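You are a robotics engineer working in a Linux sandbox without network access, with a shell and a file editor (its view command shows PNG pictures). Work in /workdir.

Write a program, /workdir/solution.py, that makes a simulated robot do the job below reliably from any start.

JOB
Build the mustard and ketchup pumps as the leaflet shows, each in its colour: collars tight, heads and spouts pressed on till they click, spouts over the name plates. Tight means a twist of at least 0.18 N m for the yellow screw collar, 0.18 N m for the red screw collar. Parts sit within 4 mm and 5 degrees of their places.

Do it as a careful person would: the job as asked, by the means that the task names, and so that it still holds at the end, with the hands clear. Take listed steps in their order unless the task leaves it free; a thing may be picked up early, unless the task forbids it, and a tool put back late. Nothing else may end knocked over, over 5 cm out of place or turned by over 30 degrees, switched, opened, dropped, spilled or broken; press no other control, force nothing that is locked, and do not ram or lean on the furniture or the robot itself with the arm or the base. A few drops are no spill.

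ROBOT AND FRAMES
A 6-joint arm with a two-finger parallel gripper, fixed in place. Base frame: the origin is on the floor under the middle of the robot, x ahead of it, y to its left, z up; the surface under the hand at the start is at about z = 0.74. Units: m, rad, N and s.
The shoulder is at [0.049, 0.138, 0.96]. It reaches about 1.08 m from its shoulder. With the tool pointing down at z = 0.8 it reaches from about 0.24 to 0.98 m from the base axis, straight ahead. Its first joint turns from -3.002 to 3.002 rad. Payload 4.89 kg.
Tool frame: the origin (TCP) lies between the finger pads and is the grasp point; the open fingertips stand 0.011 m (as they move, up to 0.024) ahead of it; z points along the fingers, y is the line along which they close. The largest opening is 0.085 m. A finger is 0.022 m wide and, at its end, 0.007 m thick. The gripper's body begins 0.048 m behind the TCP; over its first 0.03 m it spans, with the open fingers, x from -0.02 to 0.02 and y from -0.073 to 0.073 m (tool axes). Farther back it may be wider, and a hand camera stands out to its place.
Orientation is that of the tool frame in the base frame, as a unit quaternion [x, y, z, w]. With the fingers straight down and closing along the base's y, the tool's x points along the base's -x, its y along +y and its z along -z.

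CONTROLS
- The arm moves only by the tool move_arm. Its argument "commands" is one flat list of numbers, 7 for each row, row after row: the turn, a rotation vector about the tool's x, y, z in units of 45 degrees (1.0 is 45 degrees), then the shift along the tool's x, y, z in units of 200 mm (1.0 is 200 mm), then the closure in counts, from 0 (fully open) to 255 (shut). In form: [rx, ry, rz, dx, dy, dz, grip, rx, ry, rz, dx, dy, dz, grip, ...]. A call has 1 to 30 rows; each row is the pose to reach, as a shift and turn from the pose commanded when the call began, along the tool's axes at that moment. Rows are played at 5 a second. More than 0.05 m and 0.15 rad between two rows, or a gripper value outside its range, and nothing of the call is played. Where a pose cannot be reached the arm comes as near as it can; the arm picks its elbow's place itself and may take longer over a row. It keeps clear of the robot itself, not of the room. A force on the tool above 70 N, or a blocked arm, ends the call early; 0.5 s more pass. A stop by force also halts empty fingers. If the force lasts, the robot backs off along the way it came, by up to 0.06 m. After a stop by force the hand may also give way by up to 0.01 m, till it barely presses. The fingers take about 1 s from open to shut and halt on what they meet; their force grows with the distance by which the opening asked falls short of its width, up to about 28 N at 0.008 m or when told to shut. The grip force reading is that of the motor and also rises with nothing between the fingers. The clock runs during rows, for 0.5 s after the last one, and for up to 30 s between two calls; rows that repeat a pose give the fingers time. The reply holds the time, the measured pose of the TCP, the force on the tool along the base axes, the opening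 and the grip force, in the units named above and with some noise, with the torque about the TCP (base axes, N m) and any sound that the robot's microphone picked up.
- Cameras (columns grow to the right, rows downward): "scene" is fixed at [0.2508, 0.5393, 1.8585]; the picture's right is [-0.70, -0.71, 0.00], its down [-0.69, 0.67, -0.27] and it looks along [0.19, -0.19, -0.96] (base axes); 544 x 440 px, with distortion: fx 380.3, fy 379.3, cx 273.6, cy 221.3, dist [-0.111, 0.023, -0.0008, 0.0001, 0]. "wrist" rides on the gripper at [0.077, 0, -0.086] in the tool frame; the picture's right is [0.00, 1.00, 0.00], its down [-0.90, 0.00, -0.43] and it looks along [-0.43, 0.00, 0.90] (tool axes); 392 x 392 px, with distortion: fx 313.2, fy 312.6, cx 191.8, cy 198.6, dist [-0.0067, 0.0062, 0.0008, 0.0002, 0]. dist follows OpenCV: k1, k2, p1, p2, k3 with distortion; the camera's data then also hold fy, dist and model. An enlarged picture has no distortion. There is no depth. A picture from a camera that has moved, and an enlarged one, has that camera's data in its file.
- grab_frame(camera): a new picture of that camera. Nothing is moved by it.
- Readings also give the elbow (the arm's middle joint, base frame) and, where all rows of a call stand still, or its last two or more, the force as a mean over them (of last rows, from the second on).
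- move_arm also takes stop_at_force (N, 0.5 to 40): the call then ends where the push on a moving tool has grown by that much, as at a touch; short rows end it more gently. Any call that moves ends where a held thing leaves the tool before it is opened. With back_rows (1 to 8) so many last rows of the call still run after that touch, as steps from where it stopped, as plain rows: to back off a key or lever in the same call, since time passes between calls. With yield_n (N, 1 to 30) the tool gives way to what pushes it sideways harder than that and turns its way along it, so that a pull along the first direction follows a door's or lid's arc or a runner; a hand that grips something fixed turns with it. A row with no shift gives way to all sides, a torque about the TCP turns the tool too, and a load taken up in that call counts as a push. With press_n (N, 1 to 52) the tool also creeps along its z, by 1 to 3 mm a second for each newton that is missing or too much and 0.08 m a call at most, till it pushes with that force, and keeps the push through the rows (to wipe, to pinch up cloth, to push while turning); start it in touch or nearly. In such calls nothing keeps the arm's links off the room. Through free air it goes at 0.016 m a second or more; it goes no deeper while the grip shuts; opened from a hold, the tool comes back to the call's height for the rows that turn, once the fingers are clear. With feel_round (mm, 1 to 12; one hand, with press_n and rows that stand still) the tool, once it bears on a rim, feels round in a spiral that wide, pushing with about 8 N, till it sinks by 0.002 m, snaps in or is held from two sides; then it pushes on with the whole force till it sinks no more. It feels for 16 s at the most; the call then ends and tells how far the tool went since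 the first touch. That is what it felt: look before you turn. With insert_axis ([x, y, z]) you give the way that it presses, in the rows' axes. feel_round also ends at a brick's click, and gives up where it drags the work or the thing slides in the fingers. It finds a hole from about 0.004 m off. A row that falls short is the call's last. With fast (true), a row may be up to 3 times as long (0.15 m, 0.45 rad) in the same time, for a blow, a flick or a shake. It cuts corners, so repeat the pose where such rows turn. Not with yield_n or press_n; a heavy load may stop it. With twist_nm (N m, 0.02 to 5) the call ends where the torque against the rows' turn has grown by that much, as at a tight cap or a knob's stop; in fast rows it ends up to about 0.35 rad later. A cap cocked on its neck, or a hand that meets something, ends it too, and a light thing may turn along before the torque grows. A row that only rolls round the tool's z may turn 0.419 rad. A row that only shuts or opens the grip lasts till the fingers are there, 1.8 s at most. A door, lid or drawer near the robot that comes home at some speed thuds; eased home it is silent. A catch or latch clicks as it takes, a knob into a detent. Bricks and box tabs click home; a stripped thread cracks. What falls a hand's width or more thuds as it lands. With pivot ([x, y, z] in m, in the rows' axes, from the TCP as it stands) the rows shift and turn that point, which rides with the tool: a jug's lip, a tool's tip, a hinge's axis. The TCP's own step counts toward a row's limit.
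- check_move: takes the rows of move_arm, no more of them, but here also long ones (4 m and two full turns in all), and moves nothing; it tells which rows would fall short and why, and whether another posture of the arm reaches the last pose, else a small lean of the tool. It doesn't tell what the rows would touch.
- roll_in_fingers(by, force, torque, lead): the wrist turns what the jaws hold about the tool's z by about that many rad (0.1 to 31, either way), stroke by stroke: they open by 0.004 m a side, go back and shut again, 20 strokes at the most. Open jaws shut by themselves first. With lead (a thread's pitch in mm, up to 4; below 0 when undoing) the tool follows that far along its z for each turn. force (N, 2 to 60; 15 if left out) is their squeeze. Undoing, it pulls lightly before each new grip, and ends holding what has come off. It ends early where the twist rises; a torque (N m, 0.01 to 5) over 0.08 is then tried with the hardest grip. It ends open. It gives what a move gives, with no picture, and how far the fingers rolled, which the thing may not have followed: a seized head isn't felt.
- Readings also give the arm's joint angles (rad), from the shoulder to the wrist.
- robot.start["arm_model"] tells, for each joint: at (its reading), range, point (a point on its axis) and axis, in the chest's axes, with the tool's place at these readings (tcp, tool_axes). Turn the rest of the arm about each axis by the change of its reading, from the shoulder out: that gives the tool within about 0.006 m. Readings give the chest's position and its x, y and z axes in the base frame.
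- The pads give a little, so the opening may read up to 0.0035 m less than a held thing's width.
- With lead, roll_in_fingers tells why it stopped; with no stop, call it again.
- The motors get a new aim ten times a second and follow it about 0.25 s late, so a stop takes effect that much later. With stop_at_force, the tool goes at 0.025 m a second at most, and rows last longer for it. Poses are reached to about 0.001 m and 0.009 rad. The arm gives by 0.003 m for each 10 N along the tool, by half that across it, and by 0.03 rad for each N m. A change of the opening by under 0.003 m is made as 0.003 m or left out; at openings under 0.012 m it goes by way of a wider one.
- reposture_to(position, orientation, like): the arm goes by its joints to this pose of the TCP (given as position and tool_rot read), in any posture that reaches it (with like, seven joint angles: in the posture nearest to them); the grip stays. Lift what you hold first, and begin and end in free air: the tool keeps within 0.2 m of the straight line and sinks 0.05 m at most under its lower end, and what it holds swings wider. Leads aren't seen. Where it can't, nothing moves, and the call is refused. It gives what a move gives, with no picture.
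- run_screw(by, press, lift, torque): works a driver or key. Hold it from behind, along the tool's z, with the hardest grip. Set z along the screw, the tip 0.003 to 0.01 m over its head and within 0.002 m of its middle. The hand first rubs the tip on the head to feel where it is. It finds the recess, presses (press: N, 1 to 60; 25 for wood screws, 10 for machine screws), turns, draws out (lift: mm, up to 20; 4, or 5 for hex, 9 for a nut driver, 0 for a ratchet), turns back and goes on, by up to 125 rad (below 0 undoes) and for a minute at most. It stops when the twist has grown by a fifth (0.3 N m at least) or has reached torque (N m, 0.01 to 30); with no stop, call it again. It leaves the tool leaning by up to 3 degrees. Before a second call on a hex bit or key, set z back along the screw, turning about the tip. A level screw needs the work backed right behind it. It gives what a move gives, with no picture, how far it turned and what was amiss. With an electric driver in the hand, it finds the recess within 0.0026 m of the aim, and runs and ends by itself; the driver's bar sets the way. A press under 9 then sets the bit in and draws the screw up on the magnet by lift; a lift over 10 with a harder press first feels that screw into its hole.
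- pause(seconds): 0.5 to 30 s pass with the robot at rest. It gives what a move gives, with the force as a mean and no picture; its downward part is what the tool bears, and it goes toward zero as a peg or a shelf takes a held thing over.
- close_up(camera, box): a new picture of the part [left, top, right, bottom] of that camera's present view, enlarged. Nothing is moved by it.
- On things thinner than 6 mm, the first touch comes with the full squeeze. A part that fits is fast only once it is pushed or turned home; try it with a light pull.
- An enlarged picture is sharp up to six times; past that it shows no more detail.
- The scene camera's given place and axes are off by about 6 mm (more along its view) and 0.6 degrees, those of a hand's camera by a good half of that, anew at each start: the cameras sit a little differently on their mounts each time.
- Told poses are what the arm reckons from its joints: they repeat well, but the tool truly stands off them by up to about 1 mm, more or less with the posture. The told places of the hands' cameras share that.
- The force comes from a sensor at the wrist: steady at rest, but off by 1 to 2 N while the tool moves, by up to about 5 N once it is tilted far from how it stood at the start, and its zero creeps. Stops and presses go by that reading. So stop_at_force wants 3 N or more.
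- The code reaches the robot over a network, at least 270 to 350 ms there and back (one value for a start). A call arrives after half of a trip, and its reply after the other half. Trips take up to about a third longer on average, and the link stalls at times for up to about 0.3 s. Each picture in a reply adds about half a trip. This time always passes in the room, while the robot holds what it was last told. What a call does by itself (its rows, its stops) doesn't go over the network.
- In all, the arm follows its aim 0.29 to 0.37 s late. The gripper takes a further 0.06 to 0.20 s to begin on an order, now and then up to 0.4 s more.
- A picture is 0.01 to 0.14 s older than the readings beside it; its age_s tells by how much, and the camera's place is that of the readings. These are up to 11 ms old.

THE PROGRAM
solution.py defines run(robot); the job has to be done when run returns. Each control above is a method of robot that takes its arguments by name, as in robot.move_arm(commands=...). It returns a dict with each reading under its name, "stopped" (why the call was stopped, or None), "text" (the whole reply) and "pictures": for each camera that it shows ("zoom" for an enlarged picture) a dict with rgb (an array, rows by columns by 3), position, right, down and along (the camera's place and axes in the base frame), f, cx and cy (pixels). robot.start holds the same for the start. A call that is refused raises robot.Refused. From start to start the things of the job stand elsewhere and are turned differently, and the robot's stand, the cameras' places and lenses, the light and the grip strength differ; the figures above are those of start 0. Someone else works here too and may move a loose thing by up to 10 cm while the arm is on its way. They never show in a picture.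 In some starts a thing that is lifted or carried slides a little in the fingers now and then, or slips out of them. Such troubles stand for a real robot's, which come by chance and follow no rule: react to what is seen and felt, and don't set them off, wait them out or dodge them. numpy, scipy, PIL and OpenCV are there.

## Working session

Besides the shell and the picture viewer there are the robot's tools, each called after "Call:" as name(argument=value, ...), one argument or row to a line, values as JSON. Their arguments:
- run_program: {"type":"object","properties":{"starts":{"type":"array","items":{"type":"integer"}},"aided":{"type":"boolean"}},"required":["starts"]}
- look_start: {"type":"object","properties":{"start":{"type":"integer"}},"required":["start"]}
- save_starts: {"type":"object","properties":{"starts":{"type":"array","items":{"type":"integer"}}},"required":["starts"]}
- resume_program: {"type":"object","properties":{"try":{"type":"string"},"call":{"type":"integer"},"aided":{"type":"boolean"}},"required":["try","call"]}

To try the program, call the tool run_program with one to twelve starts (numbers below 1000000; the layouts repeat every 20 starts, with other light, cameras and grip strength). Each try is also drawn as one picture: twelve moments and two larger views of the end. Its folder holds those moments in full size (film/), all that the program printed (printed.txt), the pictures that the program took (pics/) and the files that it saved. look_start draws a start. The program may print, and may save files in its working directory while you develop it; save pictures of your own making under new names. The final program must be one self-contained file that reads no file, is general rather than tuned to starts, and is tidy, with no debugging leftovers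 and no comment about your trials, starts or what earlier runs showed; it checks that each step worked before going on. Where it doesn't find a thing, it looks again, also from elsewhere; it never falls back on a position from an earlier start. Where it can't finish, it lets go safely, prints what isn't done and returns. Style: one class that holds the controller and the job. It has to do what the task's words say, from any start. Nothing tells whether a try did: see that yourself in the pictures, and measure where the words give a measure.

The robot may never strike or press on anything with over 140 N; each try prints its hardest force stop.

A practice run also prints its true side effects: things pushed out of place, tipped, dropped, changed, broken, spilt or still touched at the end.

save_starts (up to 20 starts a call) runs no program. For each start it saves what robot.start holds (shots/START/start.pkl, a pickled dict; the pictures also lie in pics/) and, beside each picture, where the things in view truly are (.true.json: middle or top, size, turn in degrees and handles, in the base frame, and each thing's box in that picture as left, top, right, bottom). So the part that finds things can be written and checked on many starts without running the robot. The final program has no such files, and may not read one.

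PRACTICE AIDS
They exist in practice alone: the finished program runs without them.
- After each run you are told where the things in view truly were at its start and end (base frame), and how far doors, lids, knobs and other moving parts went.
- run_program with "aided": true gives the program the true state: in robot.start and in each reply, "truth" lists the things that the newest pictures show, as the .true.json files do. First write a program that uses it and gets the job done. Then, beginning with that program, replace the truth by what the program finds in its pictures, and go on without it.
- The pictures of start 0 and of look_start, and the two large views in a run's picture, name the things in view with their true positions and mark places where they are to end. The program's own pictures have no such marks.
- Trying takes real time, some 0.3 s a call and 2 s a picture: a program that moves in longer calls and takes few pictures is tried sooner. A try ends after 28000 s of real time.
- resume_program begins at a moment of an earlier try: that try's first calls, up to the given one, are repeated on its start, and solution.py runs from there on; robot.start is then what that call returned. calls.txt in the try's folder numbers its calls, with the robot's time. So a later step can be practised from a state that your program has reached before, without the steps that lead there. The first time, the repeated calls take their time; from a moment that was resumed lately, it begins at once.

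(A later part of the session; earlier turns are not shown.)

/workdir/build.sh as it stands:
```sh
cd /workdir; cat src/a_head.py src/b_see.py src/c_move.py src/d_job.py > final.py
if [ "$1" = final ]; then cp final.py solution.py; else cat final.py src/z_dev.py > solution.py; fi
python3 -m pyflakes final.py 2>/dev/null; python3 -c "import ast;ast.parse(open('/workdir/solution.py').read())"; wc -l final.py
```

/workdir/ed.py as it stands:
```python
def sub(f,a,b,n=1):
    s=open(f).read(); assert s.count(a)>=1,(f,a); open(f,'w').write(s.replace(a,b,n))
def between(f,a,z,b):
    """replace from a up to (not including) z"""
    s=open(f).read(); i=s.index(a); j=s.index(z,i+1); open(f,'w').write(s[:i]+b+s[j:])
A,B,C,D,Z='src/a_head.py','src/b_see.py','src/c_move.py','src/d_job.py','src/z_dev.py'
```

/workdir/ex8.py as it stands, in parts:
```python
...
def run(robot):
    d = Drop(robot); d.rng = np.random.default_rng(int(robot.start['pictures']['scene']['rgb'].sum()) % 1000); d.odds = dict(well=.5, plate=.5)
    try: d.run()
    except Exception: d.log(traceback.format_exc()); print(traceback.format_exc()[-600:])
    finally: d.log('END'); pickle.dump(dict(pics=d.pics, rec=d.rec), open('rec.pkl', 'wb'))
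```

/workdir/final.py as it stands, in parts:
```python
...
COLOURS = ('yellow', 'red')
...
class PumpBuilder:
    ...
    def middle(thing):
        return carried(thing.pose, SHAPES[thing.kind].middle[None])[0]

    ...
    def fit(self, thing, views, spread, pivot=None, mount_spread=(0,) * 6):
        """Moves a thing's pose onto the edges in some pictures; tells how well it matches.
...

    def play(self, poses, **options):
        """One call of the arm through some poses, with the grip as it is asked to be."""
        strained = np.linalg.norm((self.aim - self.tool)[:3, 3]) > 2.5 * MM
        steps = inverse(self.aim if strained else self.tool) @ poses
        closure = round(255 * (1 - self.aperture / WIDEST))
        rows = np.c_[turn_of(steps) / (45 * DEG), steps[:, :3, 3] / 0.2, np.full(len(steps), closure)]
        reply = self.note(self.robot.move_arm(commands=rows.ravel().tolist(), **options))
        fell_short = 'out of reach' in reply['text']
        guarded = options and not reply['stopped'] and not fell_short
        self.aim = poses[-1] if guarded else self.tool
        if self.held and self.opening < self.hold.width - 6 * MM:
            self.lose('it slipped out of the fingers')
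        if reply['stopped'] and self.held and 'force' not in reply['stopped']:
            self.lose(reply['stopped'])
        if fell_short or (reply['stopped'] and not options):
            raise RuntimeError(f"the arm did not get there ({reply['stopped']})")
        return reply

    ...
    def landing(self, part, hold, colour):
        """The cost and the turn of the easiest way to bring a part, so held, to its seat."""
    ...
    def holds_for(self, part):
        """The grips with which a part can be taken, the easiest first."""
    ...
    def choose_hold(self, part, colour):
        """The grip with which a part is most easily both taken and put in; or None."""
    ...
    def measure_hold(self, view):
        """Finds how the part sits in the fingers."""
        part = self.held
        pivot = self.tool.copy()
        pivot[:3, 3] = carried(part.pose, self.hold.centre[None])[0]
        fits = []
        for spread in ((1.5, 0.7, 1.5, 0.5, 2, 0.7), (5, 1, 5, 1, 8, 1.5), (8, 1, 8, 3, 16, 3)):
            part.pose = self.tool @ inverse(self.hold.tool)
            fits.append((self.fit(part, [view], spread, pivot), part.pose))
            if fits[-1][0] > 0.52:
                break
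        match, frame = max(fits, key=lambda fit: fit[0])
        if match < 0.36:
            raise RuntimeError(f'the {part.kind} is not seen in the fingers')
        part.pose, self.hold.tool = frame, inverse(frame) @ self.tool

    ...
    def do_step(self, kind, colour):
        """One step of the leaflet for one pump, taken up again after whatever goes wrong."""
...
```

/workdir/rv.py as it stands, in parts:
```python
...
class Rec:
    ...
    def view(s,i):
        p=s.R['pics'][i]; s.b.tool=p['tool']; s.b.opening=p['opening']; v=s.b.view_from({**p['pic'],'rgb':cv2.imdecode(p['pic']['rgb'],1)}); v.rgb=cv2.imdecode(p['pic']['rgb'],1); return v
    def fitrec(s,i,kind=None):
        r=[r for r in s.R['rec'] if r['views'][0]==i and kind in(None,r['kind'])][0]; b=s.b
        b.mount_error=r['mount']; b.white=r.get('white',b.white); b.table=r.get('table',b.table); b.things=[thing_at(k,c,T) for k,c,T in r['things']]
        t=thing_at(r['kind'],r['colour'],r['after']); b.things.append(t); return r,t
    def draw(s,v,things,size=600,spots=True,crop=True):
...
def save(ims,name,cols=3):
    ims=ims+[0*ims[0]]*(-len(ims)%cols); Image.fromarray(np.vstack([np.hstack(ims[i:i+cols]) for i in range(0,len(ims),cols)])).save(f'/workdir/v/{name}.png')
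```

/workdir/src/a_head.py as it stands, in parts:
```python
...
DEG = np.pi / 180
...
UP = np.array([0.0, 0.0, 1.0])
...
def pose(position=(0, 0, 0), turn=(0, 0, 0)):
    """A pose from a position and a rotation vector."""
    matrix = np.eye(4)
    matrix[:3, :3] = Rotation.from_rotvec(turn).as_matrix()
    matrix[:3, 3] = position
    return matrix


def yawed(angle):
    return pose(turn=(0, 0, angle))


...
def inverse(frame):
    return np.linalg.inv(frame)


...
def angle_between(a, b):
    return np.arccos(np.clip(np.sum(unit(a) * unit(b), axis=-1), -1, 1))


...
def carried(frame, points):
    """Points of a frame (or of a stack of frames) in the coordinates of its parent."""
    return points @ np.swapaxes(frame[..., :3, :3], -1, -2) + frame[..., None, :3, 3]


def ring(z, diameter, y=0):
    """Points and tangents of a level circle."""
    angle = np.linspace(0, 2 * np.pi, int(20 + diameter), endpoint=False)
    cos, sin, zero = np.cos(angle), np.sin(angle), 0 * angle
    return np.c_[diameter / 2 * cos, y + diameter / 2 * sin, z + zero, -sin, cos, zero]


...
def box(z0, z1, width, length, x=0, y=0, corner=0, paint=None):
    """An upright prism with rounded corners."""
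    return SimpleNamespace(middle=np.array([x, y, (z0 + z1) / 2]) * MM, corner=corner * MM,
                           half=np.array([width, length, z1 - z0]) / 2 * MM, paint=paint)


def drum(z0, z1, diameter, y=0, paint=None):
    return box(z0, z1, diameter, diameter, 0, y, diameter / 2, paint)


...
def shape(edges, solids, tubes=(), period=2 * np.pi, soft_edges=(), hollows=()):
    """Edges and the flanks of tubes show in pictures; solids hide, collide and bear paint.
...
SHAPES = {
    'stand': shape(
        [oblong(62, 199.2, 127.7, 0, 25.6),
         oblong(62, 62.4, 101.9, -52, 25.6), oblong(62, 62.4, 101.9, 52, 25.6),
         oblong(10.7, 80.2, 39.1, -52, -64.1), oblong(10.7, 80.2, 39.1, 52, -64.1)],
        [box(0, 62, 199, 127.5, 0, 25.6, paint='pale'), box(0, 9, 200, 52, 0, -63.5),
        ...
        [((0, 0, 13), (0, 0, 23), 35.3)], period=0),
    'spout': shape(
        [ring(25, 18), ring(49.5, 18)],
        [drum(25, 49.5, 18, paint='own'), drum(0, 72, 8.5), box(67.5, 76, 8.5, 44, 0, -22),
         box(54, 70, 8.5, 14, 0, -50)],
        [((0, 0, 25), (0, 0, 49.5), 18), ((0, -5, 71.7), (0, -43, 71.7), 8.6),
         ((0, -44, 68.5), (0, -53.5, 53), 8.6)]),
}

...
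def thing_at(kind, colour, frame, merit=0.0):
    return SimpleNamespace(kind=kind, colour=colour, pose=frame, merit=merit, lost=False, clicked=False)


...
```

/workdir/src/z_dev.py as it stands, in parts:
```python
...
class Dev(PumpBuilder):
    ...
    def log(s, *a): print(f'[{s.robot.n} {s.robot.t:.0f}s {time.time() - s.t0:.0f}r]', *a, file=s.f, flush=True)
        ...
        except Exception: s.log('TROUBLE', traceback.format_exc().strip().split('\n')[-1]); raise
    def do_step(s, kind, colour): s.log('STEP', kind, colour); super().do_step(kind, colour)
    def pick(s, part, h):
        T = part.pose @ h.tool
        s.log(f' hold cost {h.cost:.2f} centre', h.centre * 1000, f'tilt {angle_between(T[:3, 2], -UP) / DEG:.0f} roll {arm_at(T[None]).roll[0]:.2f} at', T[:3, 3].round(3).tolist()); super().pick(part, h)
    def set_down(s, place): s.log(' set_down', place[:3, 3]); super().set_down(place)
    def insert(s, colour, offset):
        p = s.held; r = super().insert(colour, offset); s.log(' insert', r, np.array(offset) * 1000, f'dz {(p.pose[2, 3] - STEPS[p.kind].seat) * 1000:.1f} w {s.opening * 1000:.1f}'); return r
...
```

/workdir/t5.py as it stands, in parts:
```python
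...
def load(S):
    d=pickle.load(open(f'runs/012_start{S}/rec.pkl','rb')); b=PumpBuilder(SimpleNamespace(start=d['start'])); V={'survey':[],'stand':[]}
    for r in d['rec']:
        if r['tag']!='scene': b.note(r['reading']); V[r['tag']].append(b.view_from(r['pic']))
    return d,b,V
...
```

View /workdir/v/a.png

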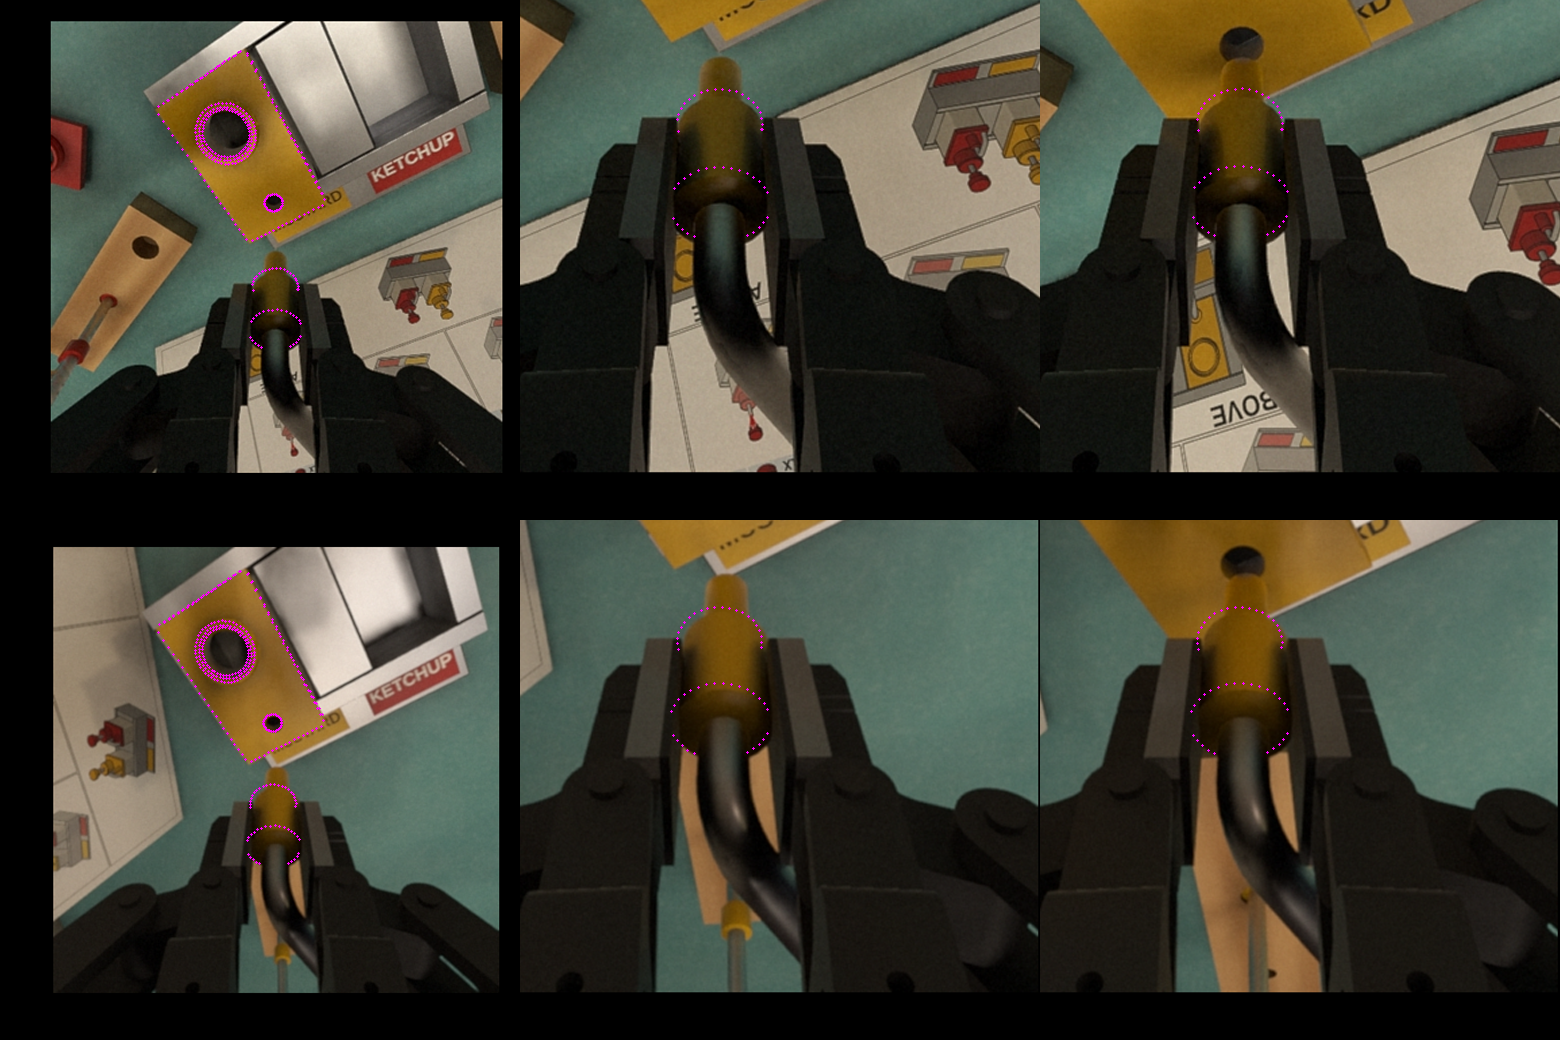

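```bash
cd /workdir && cat > t19.py <<'E'
from rv import *
import re
base=SHAPES['spout']; E0=list(base.edges); T0s=list(base.tubes)
data=[]
for run in ('025_start2','025_start3'):
    R=Rec(run); L=open(f'runs/{run}/log.txt').read(); i=int(re.findall(r'fit plate v(\d+)',L)[-1])
    r,p=R.fitrec(i,'plate'); T0=R.R['pics'][i]['tool']; sp=[t for t in R.b.things if t.kind=='spout']; t=min(sp,key=lambda t:np.linalg.norm(t.pose[:3,3]-T0[:3,3])); H=inverse(T0)@t.pose
    data.append((R,t,H,[R.view(i+k) for k in (0,1,2)]))
ims=[]
for D,Dt,z in ((10,10,0),(10,8,0),(10,10,1.5),(9.5,9.5,0),(9,9,0),(10.5,8.5,0)):
    base.edges=E0+[ring(z,Dt)]; base.tubes=T0s+[((0,0,0),(0,0,25),D)]
    out=[]
    for R,t,H,vs in data:
        for v in vs[:2]:
            t.pose=v.tool@H; pv=v.tool.copy(); pv[:3,3]=carried(t.pose,np.array([[0,0,.041]]))[0]
            m=R.b.fit(t,[v],(1.5,.7,1.5,.5,1.5,2.5),pv); out.append(f"{m:.2f} {((inverse(v.tool)@t.pose)[:3,3]-H[:3,3])*1000}")
            if (D,Dt,z) in((10,10,0),(10,8,0)) and v is vs[1]: ims.append(R.draw(v,[t],760,spots=False))
    print(D,Dt,z,*out)
save(ims,'a',2)
E
python3 t19.py
```

```text
10 10 0 0.46 [-1.49 -0.23 -0.25] 0.55 [-1.49  0.02 -0.34] 0.39 [-1.08  0.93 -0.18] 0.47 [-1.07  1.14 -0.23]
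10 8 0 0.59 [-1.7  -0.08 -0.25] 0.69 [-1.5   0.06 -0.39] 0.49 [-0.93  1.06 -0.2 ] 0.53 [-0.89  1.09 -0.21]
10 10 1.5 0.59 [-1.99 -0.1  -0.17] 0.70 [-1.77  0.06 -0.33] 0.49 [-1.03  1.13 -0.21] 0.56 [-0.98  1.25 -0.25]
9.5 9.5 0 0.58 [-2.31 -0.06 -0.15] 0.60 [-1.82  0.03 -0.32] 0.44 [-1.28  1.1  -0.17] 0.48 [-1.05  1.07 -0.16]
9 9 0 0.58 [-2.09 -0.04 -0.25] 0.60 [-1.76 -0.07 -0.36] 0.44 [-1.19  1.02 -0.15] 0.47 [-1.07  0.92 -0.11]
10.5 8.5 0 0.54 [-1.9  -0.02 -0.22] 0.60 [-1.68 -0.01 -0.36] 0.44 [-1.09  0.91 -0.12] 0.50 [-0.99  0.98 -0.18]
```

View /workdir/v/a.png

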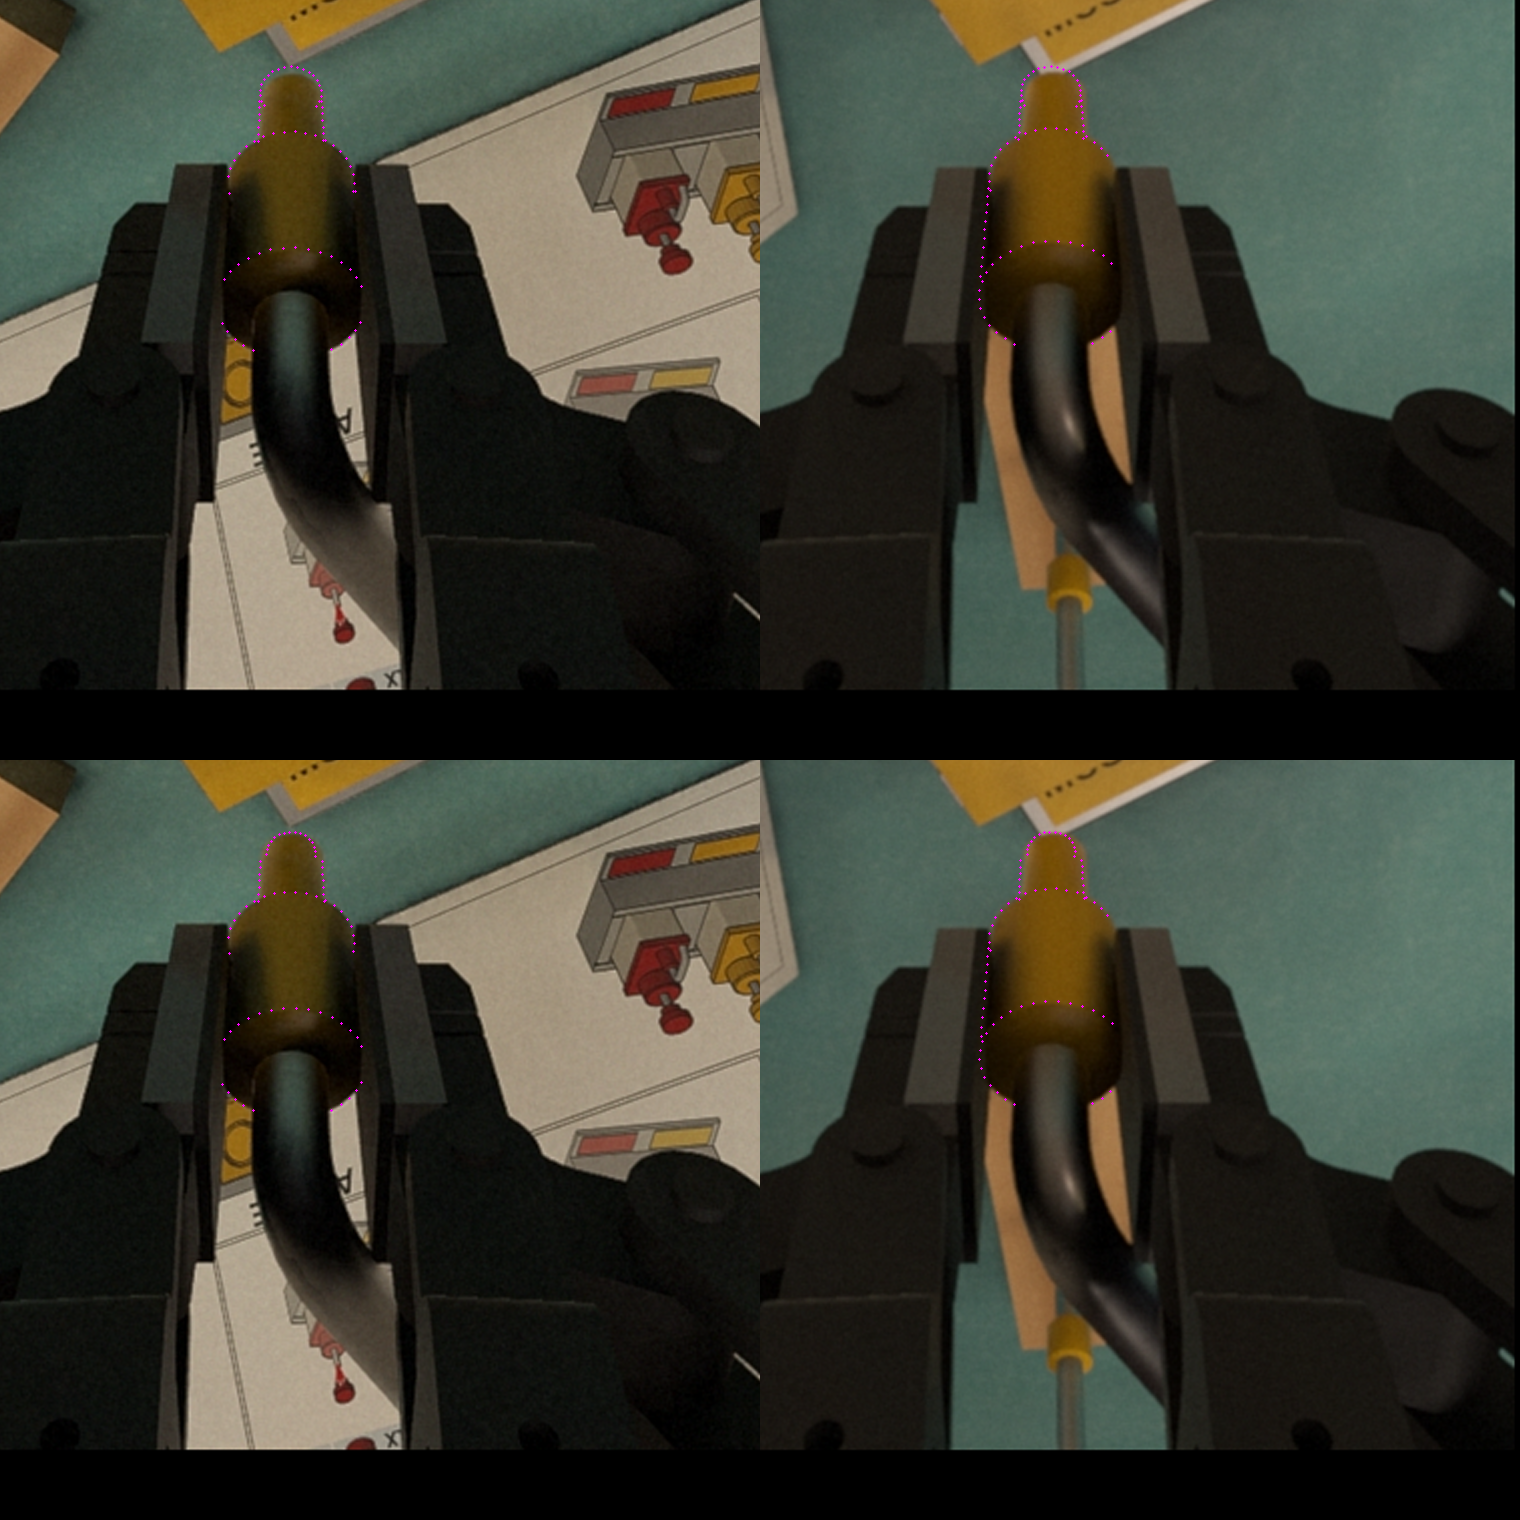

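```bash
cd /workdir && python3 - <<'E'
from ed import *
between(A,"    'spout': shape(\n","}\n\n# Ways","""    'spout': shape(
        [ring(1.5, 10), ring(25, 18), ring(49.5, 18)],
        [drum(0, 25, 10, paint='own'), drum(25, 49.5, 18, paint='own'), drum(49.5, 72, 8.5),
         box(67.5, 76, 8.5, 44, 0, -22), box(54, 70, 8.5, 14, 0, -50)],
        [((0, 0, 0), (0, 0, 25), 10), ((0, 0, 25), (0, 0, 49.5), 18),
         ((0, -5, 71.7), (0, -43, 71.7), 8.6), ((0, -44, 68.5), (0, -53.5, 53), 8.6)]),
""")
sub(D,"""        for spread in ((1.5, 0.7, 1.5, 0.5, 2, 0.7), (5, 1, 5, 1, 8, 1.5), (8, 1, 8, 3, 16, 3)):
            part.pose = self.tool @ inverse(self.hold.tool)
            fits.append((self.fit(part, [view], spread, pivot), part.pose))
            if fits[-1][0] > 0.52:
""","""        for spread in ((1.5, 0.7, 1.5, 0.7, 2, 2), (5, 1, 5, 1, 8, 2), (8, 1, 8, 3, 16, 3)):
            part.pose = self.tool @ inverse(self.hold.tool)
            fits.append((self.fit(part, [view], spread, pivot) - 0.03 * len(fits), part.pose))
            if fits[-1][0] > 0.52:
""")
sub(D,"if match < 0.36:","if match < 0.33:")
E
sh build.sh; cat > t20.py <<'E'
from rv import *
import time
R=Rec('024_start28'); r=[r for r in R.R['rec'] if 'search' in r][0]; b=R.b
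b.mount_error=r['mount']; b.table=r['table']; b.things=[thing_at(k,c,T) for k,c,T in r['things']]; part=thing_at('well',None,r['after']); b.things.append(part)
b.tool=R.R['pics'][-1]['tool']
for p in b.pumps.values(): p['stand']=b.things[0]
P0=part.pose.copy(); c=b.middle(part)
for a in range(0,360,30):
    part.pose=pose(c)@yawed(a*DEG)@pose(-c)@P0
    t=time.time(); H=b.holds_for(part); h=b.choose_hold(part,'yellow')
    print(a,part.pose[:3,2],len(H),H and (round(H[0].cost,1),angle_between((part.pose@H[0].tool)[:3,2],-UP)//DEG),h and (h.centre*1000,angle_between((part.pose@h.tool)[:3,2],-UP)//DEG,b.landing(part,h,'yellow')),round(time.time()-t))
E
python3 t20.py
```

```text
1315 final.py
0 [-0.98  0.18  0.  ] 10 (np.float64(10.6), np.float64(44.0)) (array([ 0.  , 46.75, 84.  ]), np.float64(54.0), (np.float64(1.4323993318436212), np.float64(3.141592653589793))) 1
30 [-0.94 -0.33  0.  ] 2 (np.float64(11.1), np.float64(44.0)) (array([  0.  , -46.75,  89.  ]), np.float64(49.0), (np.float64(2.245992423469751), np.float64(3.141592653589793))) 1
60 [-0.65 -0.76  0.  ] 0 [] None 1
90 [-0.18 -0.98  0.  ] 16 (np.float64(10.6), np.float64(44.0)) (array([  0.  , -46.75,  84.  ]), np.float64(59.0), (np.float64(1.0709177598573634), np.float64(3.141592653589793))) 1
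120 [ 0.33 -0.94  0.  ] 18 (np.float64(10.5), np.float64(44.0)) (array([  0.  , -46.75,  84.  ]), np.float64(59.0), (np.float64(1.0709177598573634), np.float64(3.141592653589793))) 1
150 [ 0.76 -0.65  0.  ] 16 (np.float64(10.4), np.float64(44.0)) (array([  0.  , -46.75,  84.  ]), np.float64(59.0), (np.float64(1.0709177598573634), np.float64(3.141592653589793))) 1
180 [ 0.98 -0.18  0.  ] 15 (np.float64(10.4), np.float64(44.0)) (array([  0.  , -46.75,  84.  ]), np.float64(59.0), (np.float64(1.0709177598573634), np.float64(3.141592653589793))) 1
210 [0.94 0.33 0.  ] 6 (np.float64(10.4), np.float64(44.0)) (array([  0.  , -46.75,  84.  ]), np.float64(54.0), (np.float64(1.432021425841306), np.float64(3.141592653589793))) 1
240 [0.65 0.76 0.  ] 4 (np.float64(10.4), np.float64(44.0)) (array([  0.  , -46.75,  89.  ]), np.float64(49.0), (np.float64(1.8486910542902013), np.float64(3.141592653589793))) 1
270 [0.18 0.98 0.  ] 18 (np.float64(10.4), np.float64(44.0)) (array([  0.  , -46.75,  84.  ]), np.float64(59.0), (np.float64(1.0709177598573634), np.float64(3.141592653589793))) 1
300 [-0.33  0.94  0.  ] 6 (np.float64(10.4), np.float64(44.0)) (array([  0.  , -46.75,  89.  ]), np.float64(44.0), (np.float64(2.3209492547240087), np.float64(3.141592653589793))) 1
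330 [-0.76  0.65  0.  ] 4 (np.float64(10.4), np.float64(44.0)) (array([  0.  , -46.75,  89.  ]), np.float64(44.0), (np.float64(2.3209492547240087), np.float64(3.141592653589793))) 1
```

```bash
cd /workdir && python3 - <<'E'
from ed import *
sub('ex8.py',"d.odds = dict(well=.5, plate=.5)","d.odds = dict(well=0, plate=0); d.only = COLOURS[int(d.rng.integers(2))] if robot.start['position'][1] > -0.1 else 'yellow'")
sub('ex8.py',"    def play(s","    def do_step(s, kind, colour):\n        if colour == s.only:\n            try: super().do_step(kind, colour)\n            except LookupError:\n                s.log('NOTE gone'); s.things = [t for t in s.things if not t.lost]; raise\n    def play(s")
E
grep -m1 "" runs/024_start28/calls.txt; python3 -c "
import pickle;print(pickle.load(open('shots/8/start.pkl','rb'))['position'])
import json;print(json.load(open('runs/024_start28/pics/000_wrist.json')))"; cat final.py src/z_dev.py ex8.py > solution.py
```

```text
1 1.2 s move_arm
[0.5289, 0.218, 1.0152]
{'position': [0.4765, -0.2183, 1.1484], 'right': [-0.0004, 1.0, 0.0], 'down': [0.9021, 0.0004, 0.4313], 'along': [0.4313, 0.0002, -0.9021], 'f': 313.2, 'cx': 191.8, 'cy': 198.6, 'fy': 312.6, 'dist': [-0.0067, 0.0062, 0.0008, 0.0002, 0], 'model': 'radial', 'age_s': 0.113}
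```

Call:
run_program(
  starts=[28,4,7,9],
  aided=true,
)

```text
start 28: the program ran to its end; ended at 1276 s after 522 calls; force stops 0; side effects: none; picture: runs/026_start28/film.png
truly, at the start (base frame, m): pump stand middle [0.794, 0.187, 0.771], turned -143.0 degrees; sauce well middle [0.569, 0.343, 0.787], turned 170.0 degrees; yellow pump plate middle [0.856, 0.699, 0.755], turned 111.0 degrees; pump barrel middle [0.751, 0.463, 0.799], turned -140.0 degrees; yellow plunger middle [0.846, 0.475, 0.822], turned -86.0 degrees; sauce well middle [0.525, 0.005, 0.787], turned -17.0 degrees; red pump plate middle [0.647, -0.048, 0.755], turned -6.0 degrees; pump barrel middle [0.964, -0.052, 0.799], turned -167.0 degrees; red plunger middle [0.824, -0.083, 0.822], turned -83.0 degrees; yellow screw collar middle [0.548, 0.456, 0.752], turned -5.0 degrees; yellow pump head middle [0.652, 0.411, 0.753], turned 106.0 degrees; yellow spout middle [0.816, 0.553, 0.788], turned -86.0 degrees; red screw collar middle [0.614, -0.197, 0.752], turned 72.0 degrees; red pump head middle [0.563, 0.099, 0.753], turned -175.0 degrees; red spout middle [0.809, -0.166, 0.788], turned -83.0 degrees; drying block middle [0.824, -0.083, 0.757], turned -83.0 degrees
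truly, at the end (base frame, m): pump stand middle [0.794, 0.187, 0.771], turned -143.0 degrees; sauce well middle [0.851, 0.199, 0.797], turned 37.0 degrees; yellow pump plate middle [0.851, 0.2, 0.852], turned -143.0 degrees; pump barrel middle [0.863, 0.184, 0.818], turned -159.0 degrees; yellow plunger middle [0.863, 0.184, 0.839], turned -109.0 degrees; sauce well middle [0.525, 0.005, 0.787], turned -17.0 degrees; red pump plate middle [0.647, -0.048, 0.755], turned -6.0 degrees; pump barrel middle [0.964, -0.052, 0.799], turned -167.0 degrees; red plunger middle [0.824, -0.083, 0.822], turned -83.0 degrees; yellow screw collar middle [0.432, 0.592, 0.752], turned 21.0 degrees; yellow spout middle [0.816, 0.553, 0.788], turned -86.0 degrees; red screw collar middle [0.614, -0.197, 0.752], turned 72.0 degrees; red spout middle [0.809, -0.166, 0.788], turned -83.0 degrees
yellow barrel: the barrel was lost: dropped on purpose
yellow plunger: the plunger was lost: dropped on purpose
yellow collar: the collar was lost: dropped on purpose
Stopped: the yellow collar could not be fitted. Not done: red well, red plate, red barrel, red plunger, yellow collar, red collar, yellow head, red head, yellow spout, red spout.

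start 4: the program ran to its end; ended at 971 s after 402 calls; force stops 0; side effects: none; picture: runs/026_start4/film.png
truly, at the start (base frame, m): pump stand middle [0.646, 0.129, 0.771], turned -90.0 degrees; sauce well middle [0.621, 0.357, 0.787], turned -125.0 degrees; yellow pump plate middle [0.459, 0.197, 0.755], turned 75.0 degrees; pump barrel middle [0.796, 0.573, 0.799], turned -110.0 degrees; yellow plunger middle [0.747, 0.4, 0.822], turned -93.0 degrees; sauce well middle [0.638, -0.179, 0.787], turned 9.0 degrees; red pump plate middle [0.454, 0.102, 0.755], turned 82.0 degrees; pump barrel middle [0.778, 0.065, 0.799], turned 144.0 degrees; red plunger middle [0.778, -0.11, 0.822], turned -86.0 degrees; yellow screw collar middle [0.696, 0.623, 0.752], turned 122.0 degrees; yellow pump head middle [0.391, 0.341, 0.753], turned -95.0 degrees; yellow spout middle [0.726, 0.481, 0.788], turned -93.0 degrees; red screw collar middle [0.469, 0.0, 0.752], turned -38.0 degrees; red pump head middle [0.429, -0.072, 0.753], turned -80.0 degrees; red spout middle [0.759, -0.192, 0.788], turned -86.0 degrees; drying block middle [0.778, -0.11, 0.757], turned -86.0 degrees
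truly, at the end (base frame, m): pump stand middle [0.646, 0.129, 0.771], turned -90.0 degrees; sauce well middle [0.672, 0.077, 0.797], turned -91.0 degrees; pump barrel middle [1.009, 0.585, 0.754], turned 26.0 degrees; yellow plunger middle [0.747, 0.4, 0.822], turned -93.0 degrees; sauce well middle [0.638, -0.179, 0.787], turned 9.0 degrees; red pump plate middle [0.672, 0.077, 0.852], turned -91.0 degrees; pump barrel middle [0.778, 0.065, 0.799], turned 144.0 degrees; red plunger middle [0.778, -0.11, 0.822], turned -86.0 degrees; yellow pump head middle [0.391, 0.341, 0.753], turned -95.0 degrees; red screw collar middle [0.469, 0.0, 0.752], turned -38.0 degrees; red pump head middle [0.429, -0.072, 0.753], turned -80.0 degrees; red spout middle [0.759, -0.192, 0.788], turned -86.0 degrees
red barrel: the barrel was lost: it slipped out of the fingers
Stopped: the barrel was not found again. Not done: yellow well, yellow plate, yellow barrel, red barrel, yellow plunger, red plunger, yellow collar, red collar, yellow head, red head, yellow spout, red spout.

start 7: the program ran to its end; ended at 1118 s after 449 calls; force stops 0; side effects: none; picture: runs/026_start7/film.png
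truly, at the start (base frame, m): pump stand middle [0.845, 0.061, 0.771], turned -84.0 degrees; sauce well middle [0.576, 0.09, 0.787], turned 75.0 degrees; yellow pump plate middle [0.77, 0.32, 0.755], turned -3.0 degrees; pump barrel middle [0.798, 0.485, 0.799], turned 19.0 degrees; yellow plunger middle [0.903, 0.353, 0.822], turned -97.0 degrees; sauce well middle [0.6, -0.057, 0.787], turned -108.0 degrees; red pump plate middle [0.727, -0.236, 0.755], turned 84.0 degrees; pump barrel middle [0.701, -0.152, 0.799], turned -29.0 degrees; red plunger middle [0.854, -0.229, 0.822], turned -97.0 degrees; yellow screw collar middle [0.68, 0.391, 0.752], turned 29.0 degrees; yellow pump head middle [0.729, 0.495, 0.753], turned -36.0 degrees; yellow spout middle [0.888, 0.436, 0.788], turned -97.0 degrees; red screw collar middle [0.772, -0.425, 0.752], turned 158.0 degrees; red pump head middle [0.999, -0.281, 0.753], turned -130.0 degrees; red spout middle [0.82, -0.305, 0.788], turned -97.0 degrees
truly, at the end (base frame, m): pump stand middle [0.845, 0.061, 0.771], turned -84.0 degrees; sauce well middle [0.865, 0.115, 0.797], turned 96.0 degrees; yellow pump plate middle [0.865, 0.115, 0.852], turned -83.0 degrees; sauce well middle [0.6, -0.057, 0.787], turned -108.0 degrees; red pump plate middle [0.727, -0.236, 0.755], turned 84.0 degrees; pump barrel middle [0.701, -0.152, 0.799], turned -29.0 degrees; red plunger middle [0.854, -0.229, 0.822], turned -97.0 degrees; yellow screw collar middle [0.884, 0.118, 0.87], turned -23.0 degrees; yellow pump head middle [0.884, 0.117, 0.916], turned 47.0 degrees; yellow spout middle [0.831, 0.417, 0.747], turned -37.0 degrees; red screw collar middle [0.772, -0.425, 0.752], turned 158.0 degrees; red pump head middle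 [0.999, -0.281, 0.753], turned -130.0 degrees; red spout middle [0.82, -0.305, 0.788], turned -97.0 degrees; drying block middle [0.903, 0.353, 0.757], turned -97.0 degrees; pump leaflet middle [1.083, 0.078, 0.873], turned -88.0 degrees
yellow barrel: the barrel was lost: dropped on purpose
yellow plunger: the plunger was lost: dropped on purpose
yellow collar: the collar was lost: dropped on purpose
yellow head: the head was lost: dropped on purpose
yellow spout: the spout was lost: dropped on purpose
yellow spout: the spout cannot be reached
yellow spout: the spout cannot be reached
yellow spout: the spout cannot be reached
yellow spout: the arm did not get there (None)
yellow spout: the arm did not get there (None)
yellow spout: the arm did not get there (None)
yellow spout: the arm did not get there (None)
Stopped: the yellow spout could not be fitted. Not done: red well, red plate, red barrel, red plunger, red collar, red head, yellow spout, red spout.

start 9: the program ran to its end; ended at 1404 s after 527 calls; force stops 0; side effects: none; picture: runs/026_start9/film.png
truly, at the start (base frame, m): pump stand middle [0.763, 0.14, 0.771], turned -90.0 degrees; sauce well middle [0.572, 0.331, 0.787], turned 8.0 degrees; yellow pump plate middle [0.817, 0.563, 0.755], turned -80.0 degrees; pump barrel middle [0.897, 0.073, 0.799], turned 83.0 degrees; yellow plunger middle [0.851, 0.379, 0.822], turned -90.0 degrees; sauce well middle [0.574, 0.059, 0.787], turned 65.0 degrees; red pump plate middle [0.558, -0.113, 0.755], turned -17.0 degrees; pump barrel middle [0.935, -0.266, 0.799], turned 65.0 degrees; red plunger middle [0.811, -0.173, 0.822], turned -83.0 degrees; yellow screw collar middle [0.694, 0.354, 0.752], turned 175.0 degrees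; yellow spout middle [0.826, 0.459, 0.788], turned -90.0 degrees; red screw collar middle [0.695, -0.032, 0.752], turned -139.0 degrees; red pump head middle [0.765, -0.002, 0.753], turned 6.0 degrees; red spout middle [0.797, -0.256, 0.788], turned -83.0 degrees; drying block middle [0.851, 0.379, 0.757], turned -90.0 degrees
truly, at the end (base frame, m): pump stand middle [0.762, 0.14, 0.771], turned -90.0 degrees; sauce well middle [0.788, 0.088, 0.797], turned -90.0 degrees; yellow pump plate middle [0.817, 0.563, 0.755], turned -80.0 degrees; yellow plunger middle [0.851, 0.379, 0.822], turned -90.0 degrees; sauce well middle [0.574, 0.059, 0.787], turned 65.0 degrees; red pump plate middle [0.787, 0.088, 0.852], turned -90.0 degrees; pump barrel middle [0.935, -0.266, 0.799], turned 65.0 degrees; red plunger middle [0.806, 0.088, 0.839], turned -68.0 degrees; yellow screw collar middle [0.694, 0.354, 0.752], turned 175.0 degrees; yellow pump head middle [0.488, 0.544, 0.753], turned -180.0 degrees; yellow spout middle [0.826, 0.459, 0.788], turned -90.0 degrees; red screw collar middle [0.806, 0.088, 0.87], turned -141.0 degrees; red pump head middle [0.762, -0.004, 0.753], turned -105.0 degrees; red spout middle [0.797, -0.256, 0.788], turned -83.0 degrees; drying block middle [0.811, -0.174, 0.757], turned -83.0 degrees; pump leaflet middle [1.033, 0.122, 0.873], turned -91.0 degrees
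red barrel: the barrel was lost: dropped on purpose
red plunger: the plunger was lost: dropped on purpose
red collar: the collar was lost: dropped on purpose
red head: the head was lost: dropped on purpose
red head: the fingers did not close on the head
red head: the fingers did not close on the head
red head: the fingers did not close on the head
red head: the fingers did not close on the head
red head: the fingers did not close on the head
red head: the fingers did not close on the head
red head: the fingers did not close on the head
Stopped: the red head could not be fitted. Not done: yellow well, yellow plate, yellow barrel, yellow plunger, yellow collar, yellow head, red head, yellow spout, red spout.
```

```bash
cd /workdir; for s in 28 4; do echo == $s; grep -E "NOTE|TROUBLE|hold cost|insert|STEP|thud|set_down" runs/026_start$s/log.txt | cut -c1-190 | tail -42; done
```

```text
== 28
[165 364s 546r] NOTE search_at barrel [0.75 0.46 0.74] True 0.20/0.00 at [752, 463, 800] inc 0 truth_err [1.23 0.25 0.5 ] yaw 0.0 tilt 0.0/0
[165 364s 558r]  hold cost 0.17 centre [  0.    0.  113.5] tilt 0 roll -0.62 at [0.752, 0.463, 0.872]
[183 417s 635r]  insert True [0 0] dz 1.0 w 31.6
[187 421s 640r] STEP plunger yellow
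[187 421s 647r]  hold cost 1.11 centre [  0.   0. 138.] tilt 10 roll -0.46 at [0.846, 0.474, 0.895]
[198 445s 677r] NOTE drop plunger [841.0, 483.0, 819.0]
[199 447s 680r] TROUBLE RuntimeError: the plunger was lost: dropped on purpose
[227 508s 771r] NOTE search_at plunger [0.84 0.48 0.74] True 198.25/0.60 at [839, 480, 849] inc 0 truth_err [ 1.52  0.61 -0.59] yaw -0.0 tilt 0.1/0
[227 508s 776r]  hold cost 1.14 centre [  0.   0. 138.] tilt 10 roll -0.67 at [0.837, 0.478, 0.923]
[248 553s 832r]  insert True [0 0] dz 1.0 w 9.6
[252 557s 837r] STEP collar yellow
[252 557s 840r]  hold cost 0.45 centre [ 0.  0. 13.] tilt 0 roll -0.50 at [0.549, 0.455, 0.773]
[264 580s 861r] NOTE drop collar [595.0, 409.0, 829.0]
[265 582s 863r] TROUBLE RuntimeError: the collar was lost: dropped on purpose
[285 630s 922r] NOTE search_at collar [0.6  0.41 0.74] True 0.38/0.00 at [597, 438, 753] inc 179 truth_err [1.56 0.04 0.64] yaw -0.0 tilt 178.9/180
[285 630s 924r] NOTE shift collar
[285 630s 930r]  hold cost 3.29 centre [ 0.  0. 13.] tilt 44 roll -0.04 at [0.585, 0.431, 0.766]
[298 662s 956r]  set_down [0.51 0.49 0.76]
[321 724s 1033r] NOTE search_at collar [0.5  0.5  0.74] True 0.38/0.00 at [478, 538, 752] inc 179 truth_err [0.92 0.33 0.18] yaw -0.0 tilt 179.0/180
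[321 724s 1035r] NOTE shift collar
[321 724s 1044r]  hold cost 3.40 centre [ 0.  0. 13.] tilt 44 roll -0.07 at [0.468, 0.529, 0.766]
[334 759s 1074r]  set_down [0.47 0.54 0.76]
[357 819s 1158r] NOTE search_at collar [0.46 0.54 0.74] True 0.38/0.00 at [423, 555, 753] inc 179 truth_err [ 1.12 -0.05  0.51] yaw -0.0 tilt 179.0/180
[357 819s 1160r] NOTE shift collar
[357 819s 1174r]  hold cost 3.33 centre [ 0.  0. 13.] tilt 44 roll -0.26 at [0.416, 0.543, 0.766]
[370 859s 1210r]  set_down [0.47 0.54 0.76]
[393 919s 1295r] NOTE search_at collar [0.46 0.54 0.74] True 0.38/0.00 at [422, 552, 753] inc 179 truth_err [ 0.57 -0.01  0.7 ] yaw -0.0 tilt 179.1/180
[393 919s 1297r] NOTE shift collar
[393 919s 1312r]  hold cost 3.34 centre [ 0.  0. 13.] tilt 44 roll -0.27 at [0.415, 0.54, 0.766]
[406 959s 1346r]  set_down [0.47 0.54 0.76]
[429 1019s 1430r] NOTE search_at collar [0.46 0.54 0.74] True 0.38/0.00 at [413, 546, 752] inc 179 truth_err [0.86 0.33 0.24] yaw 0.0 tilt 179.1/180
[429 1019s 1433r] NOTE shift collar
[429 1019s 1454r]  hold cost 3.48 centre [ 0.  0. 13.] tilt 44 roll 0.00 at [0.403, 0.536, 0.766]
[442 1061s 1492r]  set_down [0.47 0.54 0.76]
[465 1118s 1566r] NOTE search_at collar [0.46 0.54 0.74] True 0.38/0.00 at [421, 554, 752] inc 179 truth_err [0.63 0.25 0.23] yaw -0.0 tilt 179.1/180
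[465 1118s 1569r] NOTE shift collar
[465 1118s 1584r]  hold cost 3.45 centre [ 0.  0. 13.] tilt 44 roll -0.26 at [0.414, 0.542, 0.766]
[478 1156s 1617r]  set_down [0.47 0.54 0.76]
[501 1216s 1696r] NOTE search_at collar [0.46 0.54 0.74] True 0.38/0.00 at [415, 551, 752] inc 179 truth_err [1.36 0.22 0.36] yaw 0.0 tilt 179.2/180
[501 1216s 1699r] NOTE shift collar
[501 1216s 1712r]  hold cost 5.38 centre [ 0.  0. 13.] tilt 60 roll 0.96 at [0.428, 0.539, 0.761]
[515 1260s 1745r]  set_down [0.47 0.53 0.76]
== 4
[67 157s 271r] STEP well red
[67 157s 275r]  hold cost 0.95 centre [ 0.  0. 85.] tilt 0 roll 0.97 at [0.621, 0.355, 0.834]
[87 201s 318r]  insert True [0 0] dz -0.2 w 56.0
[91 205s 323r] STEP plate red
[91 205s 326r]  hold cost 3.47 centre [ 0. 20. 25.] tilt 0 roll -1.25 at [0.434, 0.103, 0.788]
[112 245s 366r]  insert True [0 0] dz 0.9 w 31.8
[116 249s 370r] STEP barrel red
[116 249s 377r]  hold cost 0.30 centre [  0.    0.  113.5] tilt 10 roll 0.53 at [0.792, 0.571, 0.872]
[127 275s 395r] TROUBLE RuntimeError: the barrel was lost: it slipped out of the fingers
[141 296s 458r] NOTE search_at barrel [0.8  0.57 0.74] False 0.20/0.00 at [796, 573, 844] inc 0 truth_err [-213.25  -11.91   90.15] yaw 0.0 tilt 0.0/88
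[190 404s 601r] NOTE search_at barrel [0.38 0.48 0.74] False 0.20/0.00 at [796, 573, 844] inc 0 truth_err [-213.25  -11.91   90.15] yaw 0.0 tilt 0.0/88
[211 484s 721r] NOTE search_at barrel [ 0.81 -0.3   0.74] False 0.20/0.00 at [796, 573, 844] inc 0 truth_err [-213.25  -11.91   90.15] yaw 0.0 tilt 0.0/88
[258 616s 890r] NOTE search_at barrel [0.58 0.13 0.74] False 0.20/0.00 at [796, 573, 844] inc 0 truth_err [-213.25  -11.91   90.15] yaw 0.0 tilt 0.0/88
[365 845s 1137r] NOTE search_at barrel [0.84 0.05 0.74] False 0.20/0.00 at [796, 573, 844] inc 0 truth_err [-213.25  -11.91   90.15] yaw 0.0 tilt 0.0/88
[392 930s 1257r] NOTE search_at barrel [0.58 0.13 0.74] False 0.20/0.00 at [796, 573, 844] inc 0 truth_err [-213.25  -11.91   90.15] yaw 0.0 tilt 0.0/88
[401 952s 1299r] NOTE search_at barrel [0.43 0.58 0.74] False 0.20/0.00 at [796, 573, 844] inc 0 truth_err [-213.25  -11.91   90.15] yaw 0.0 tilt 0.0/88
[401 952s 1299r] TROUBLE LookupError: the barrel was not found again
[401 952s 1299r] NOTE gone
```

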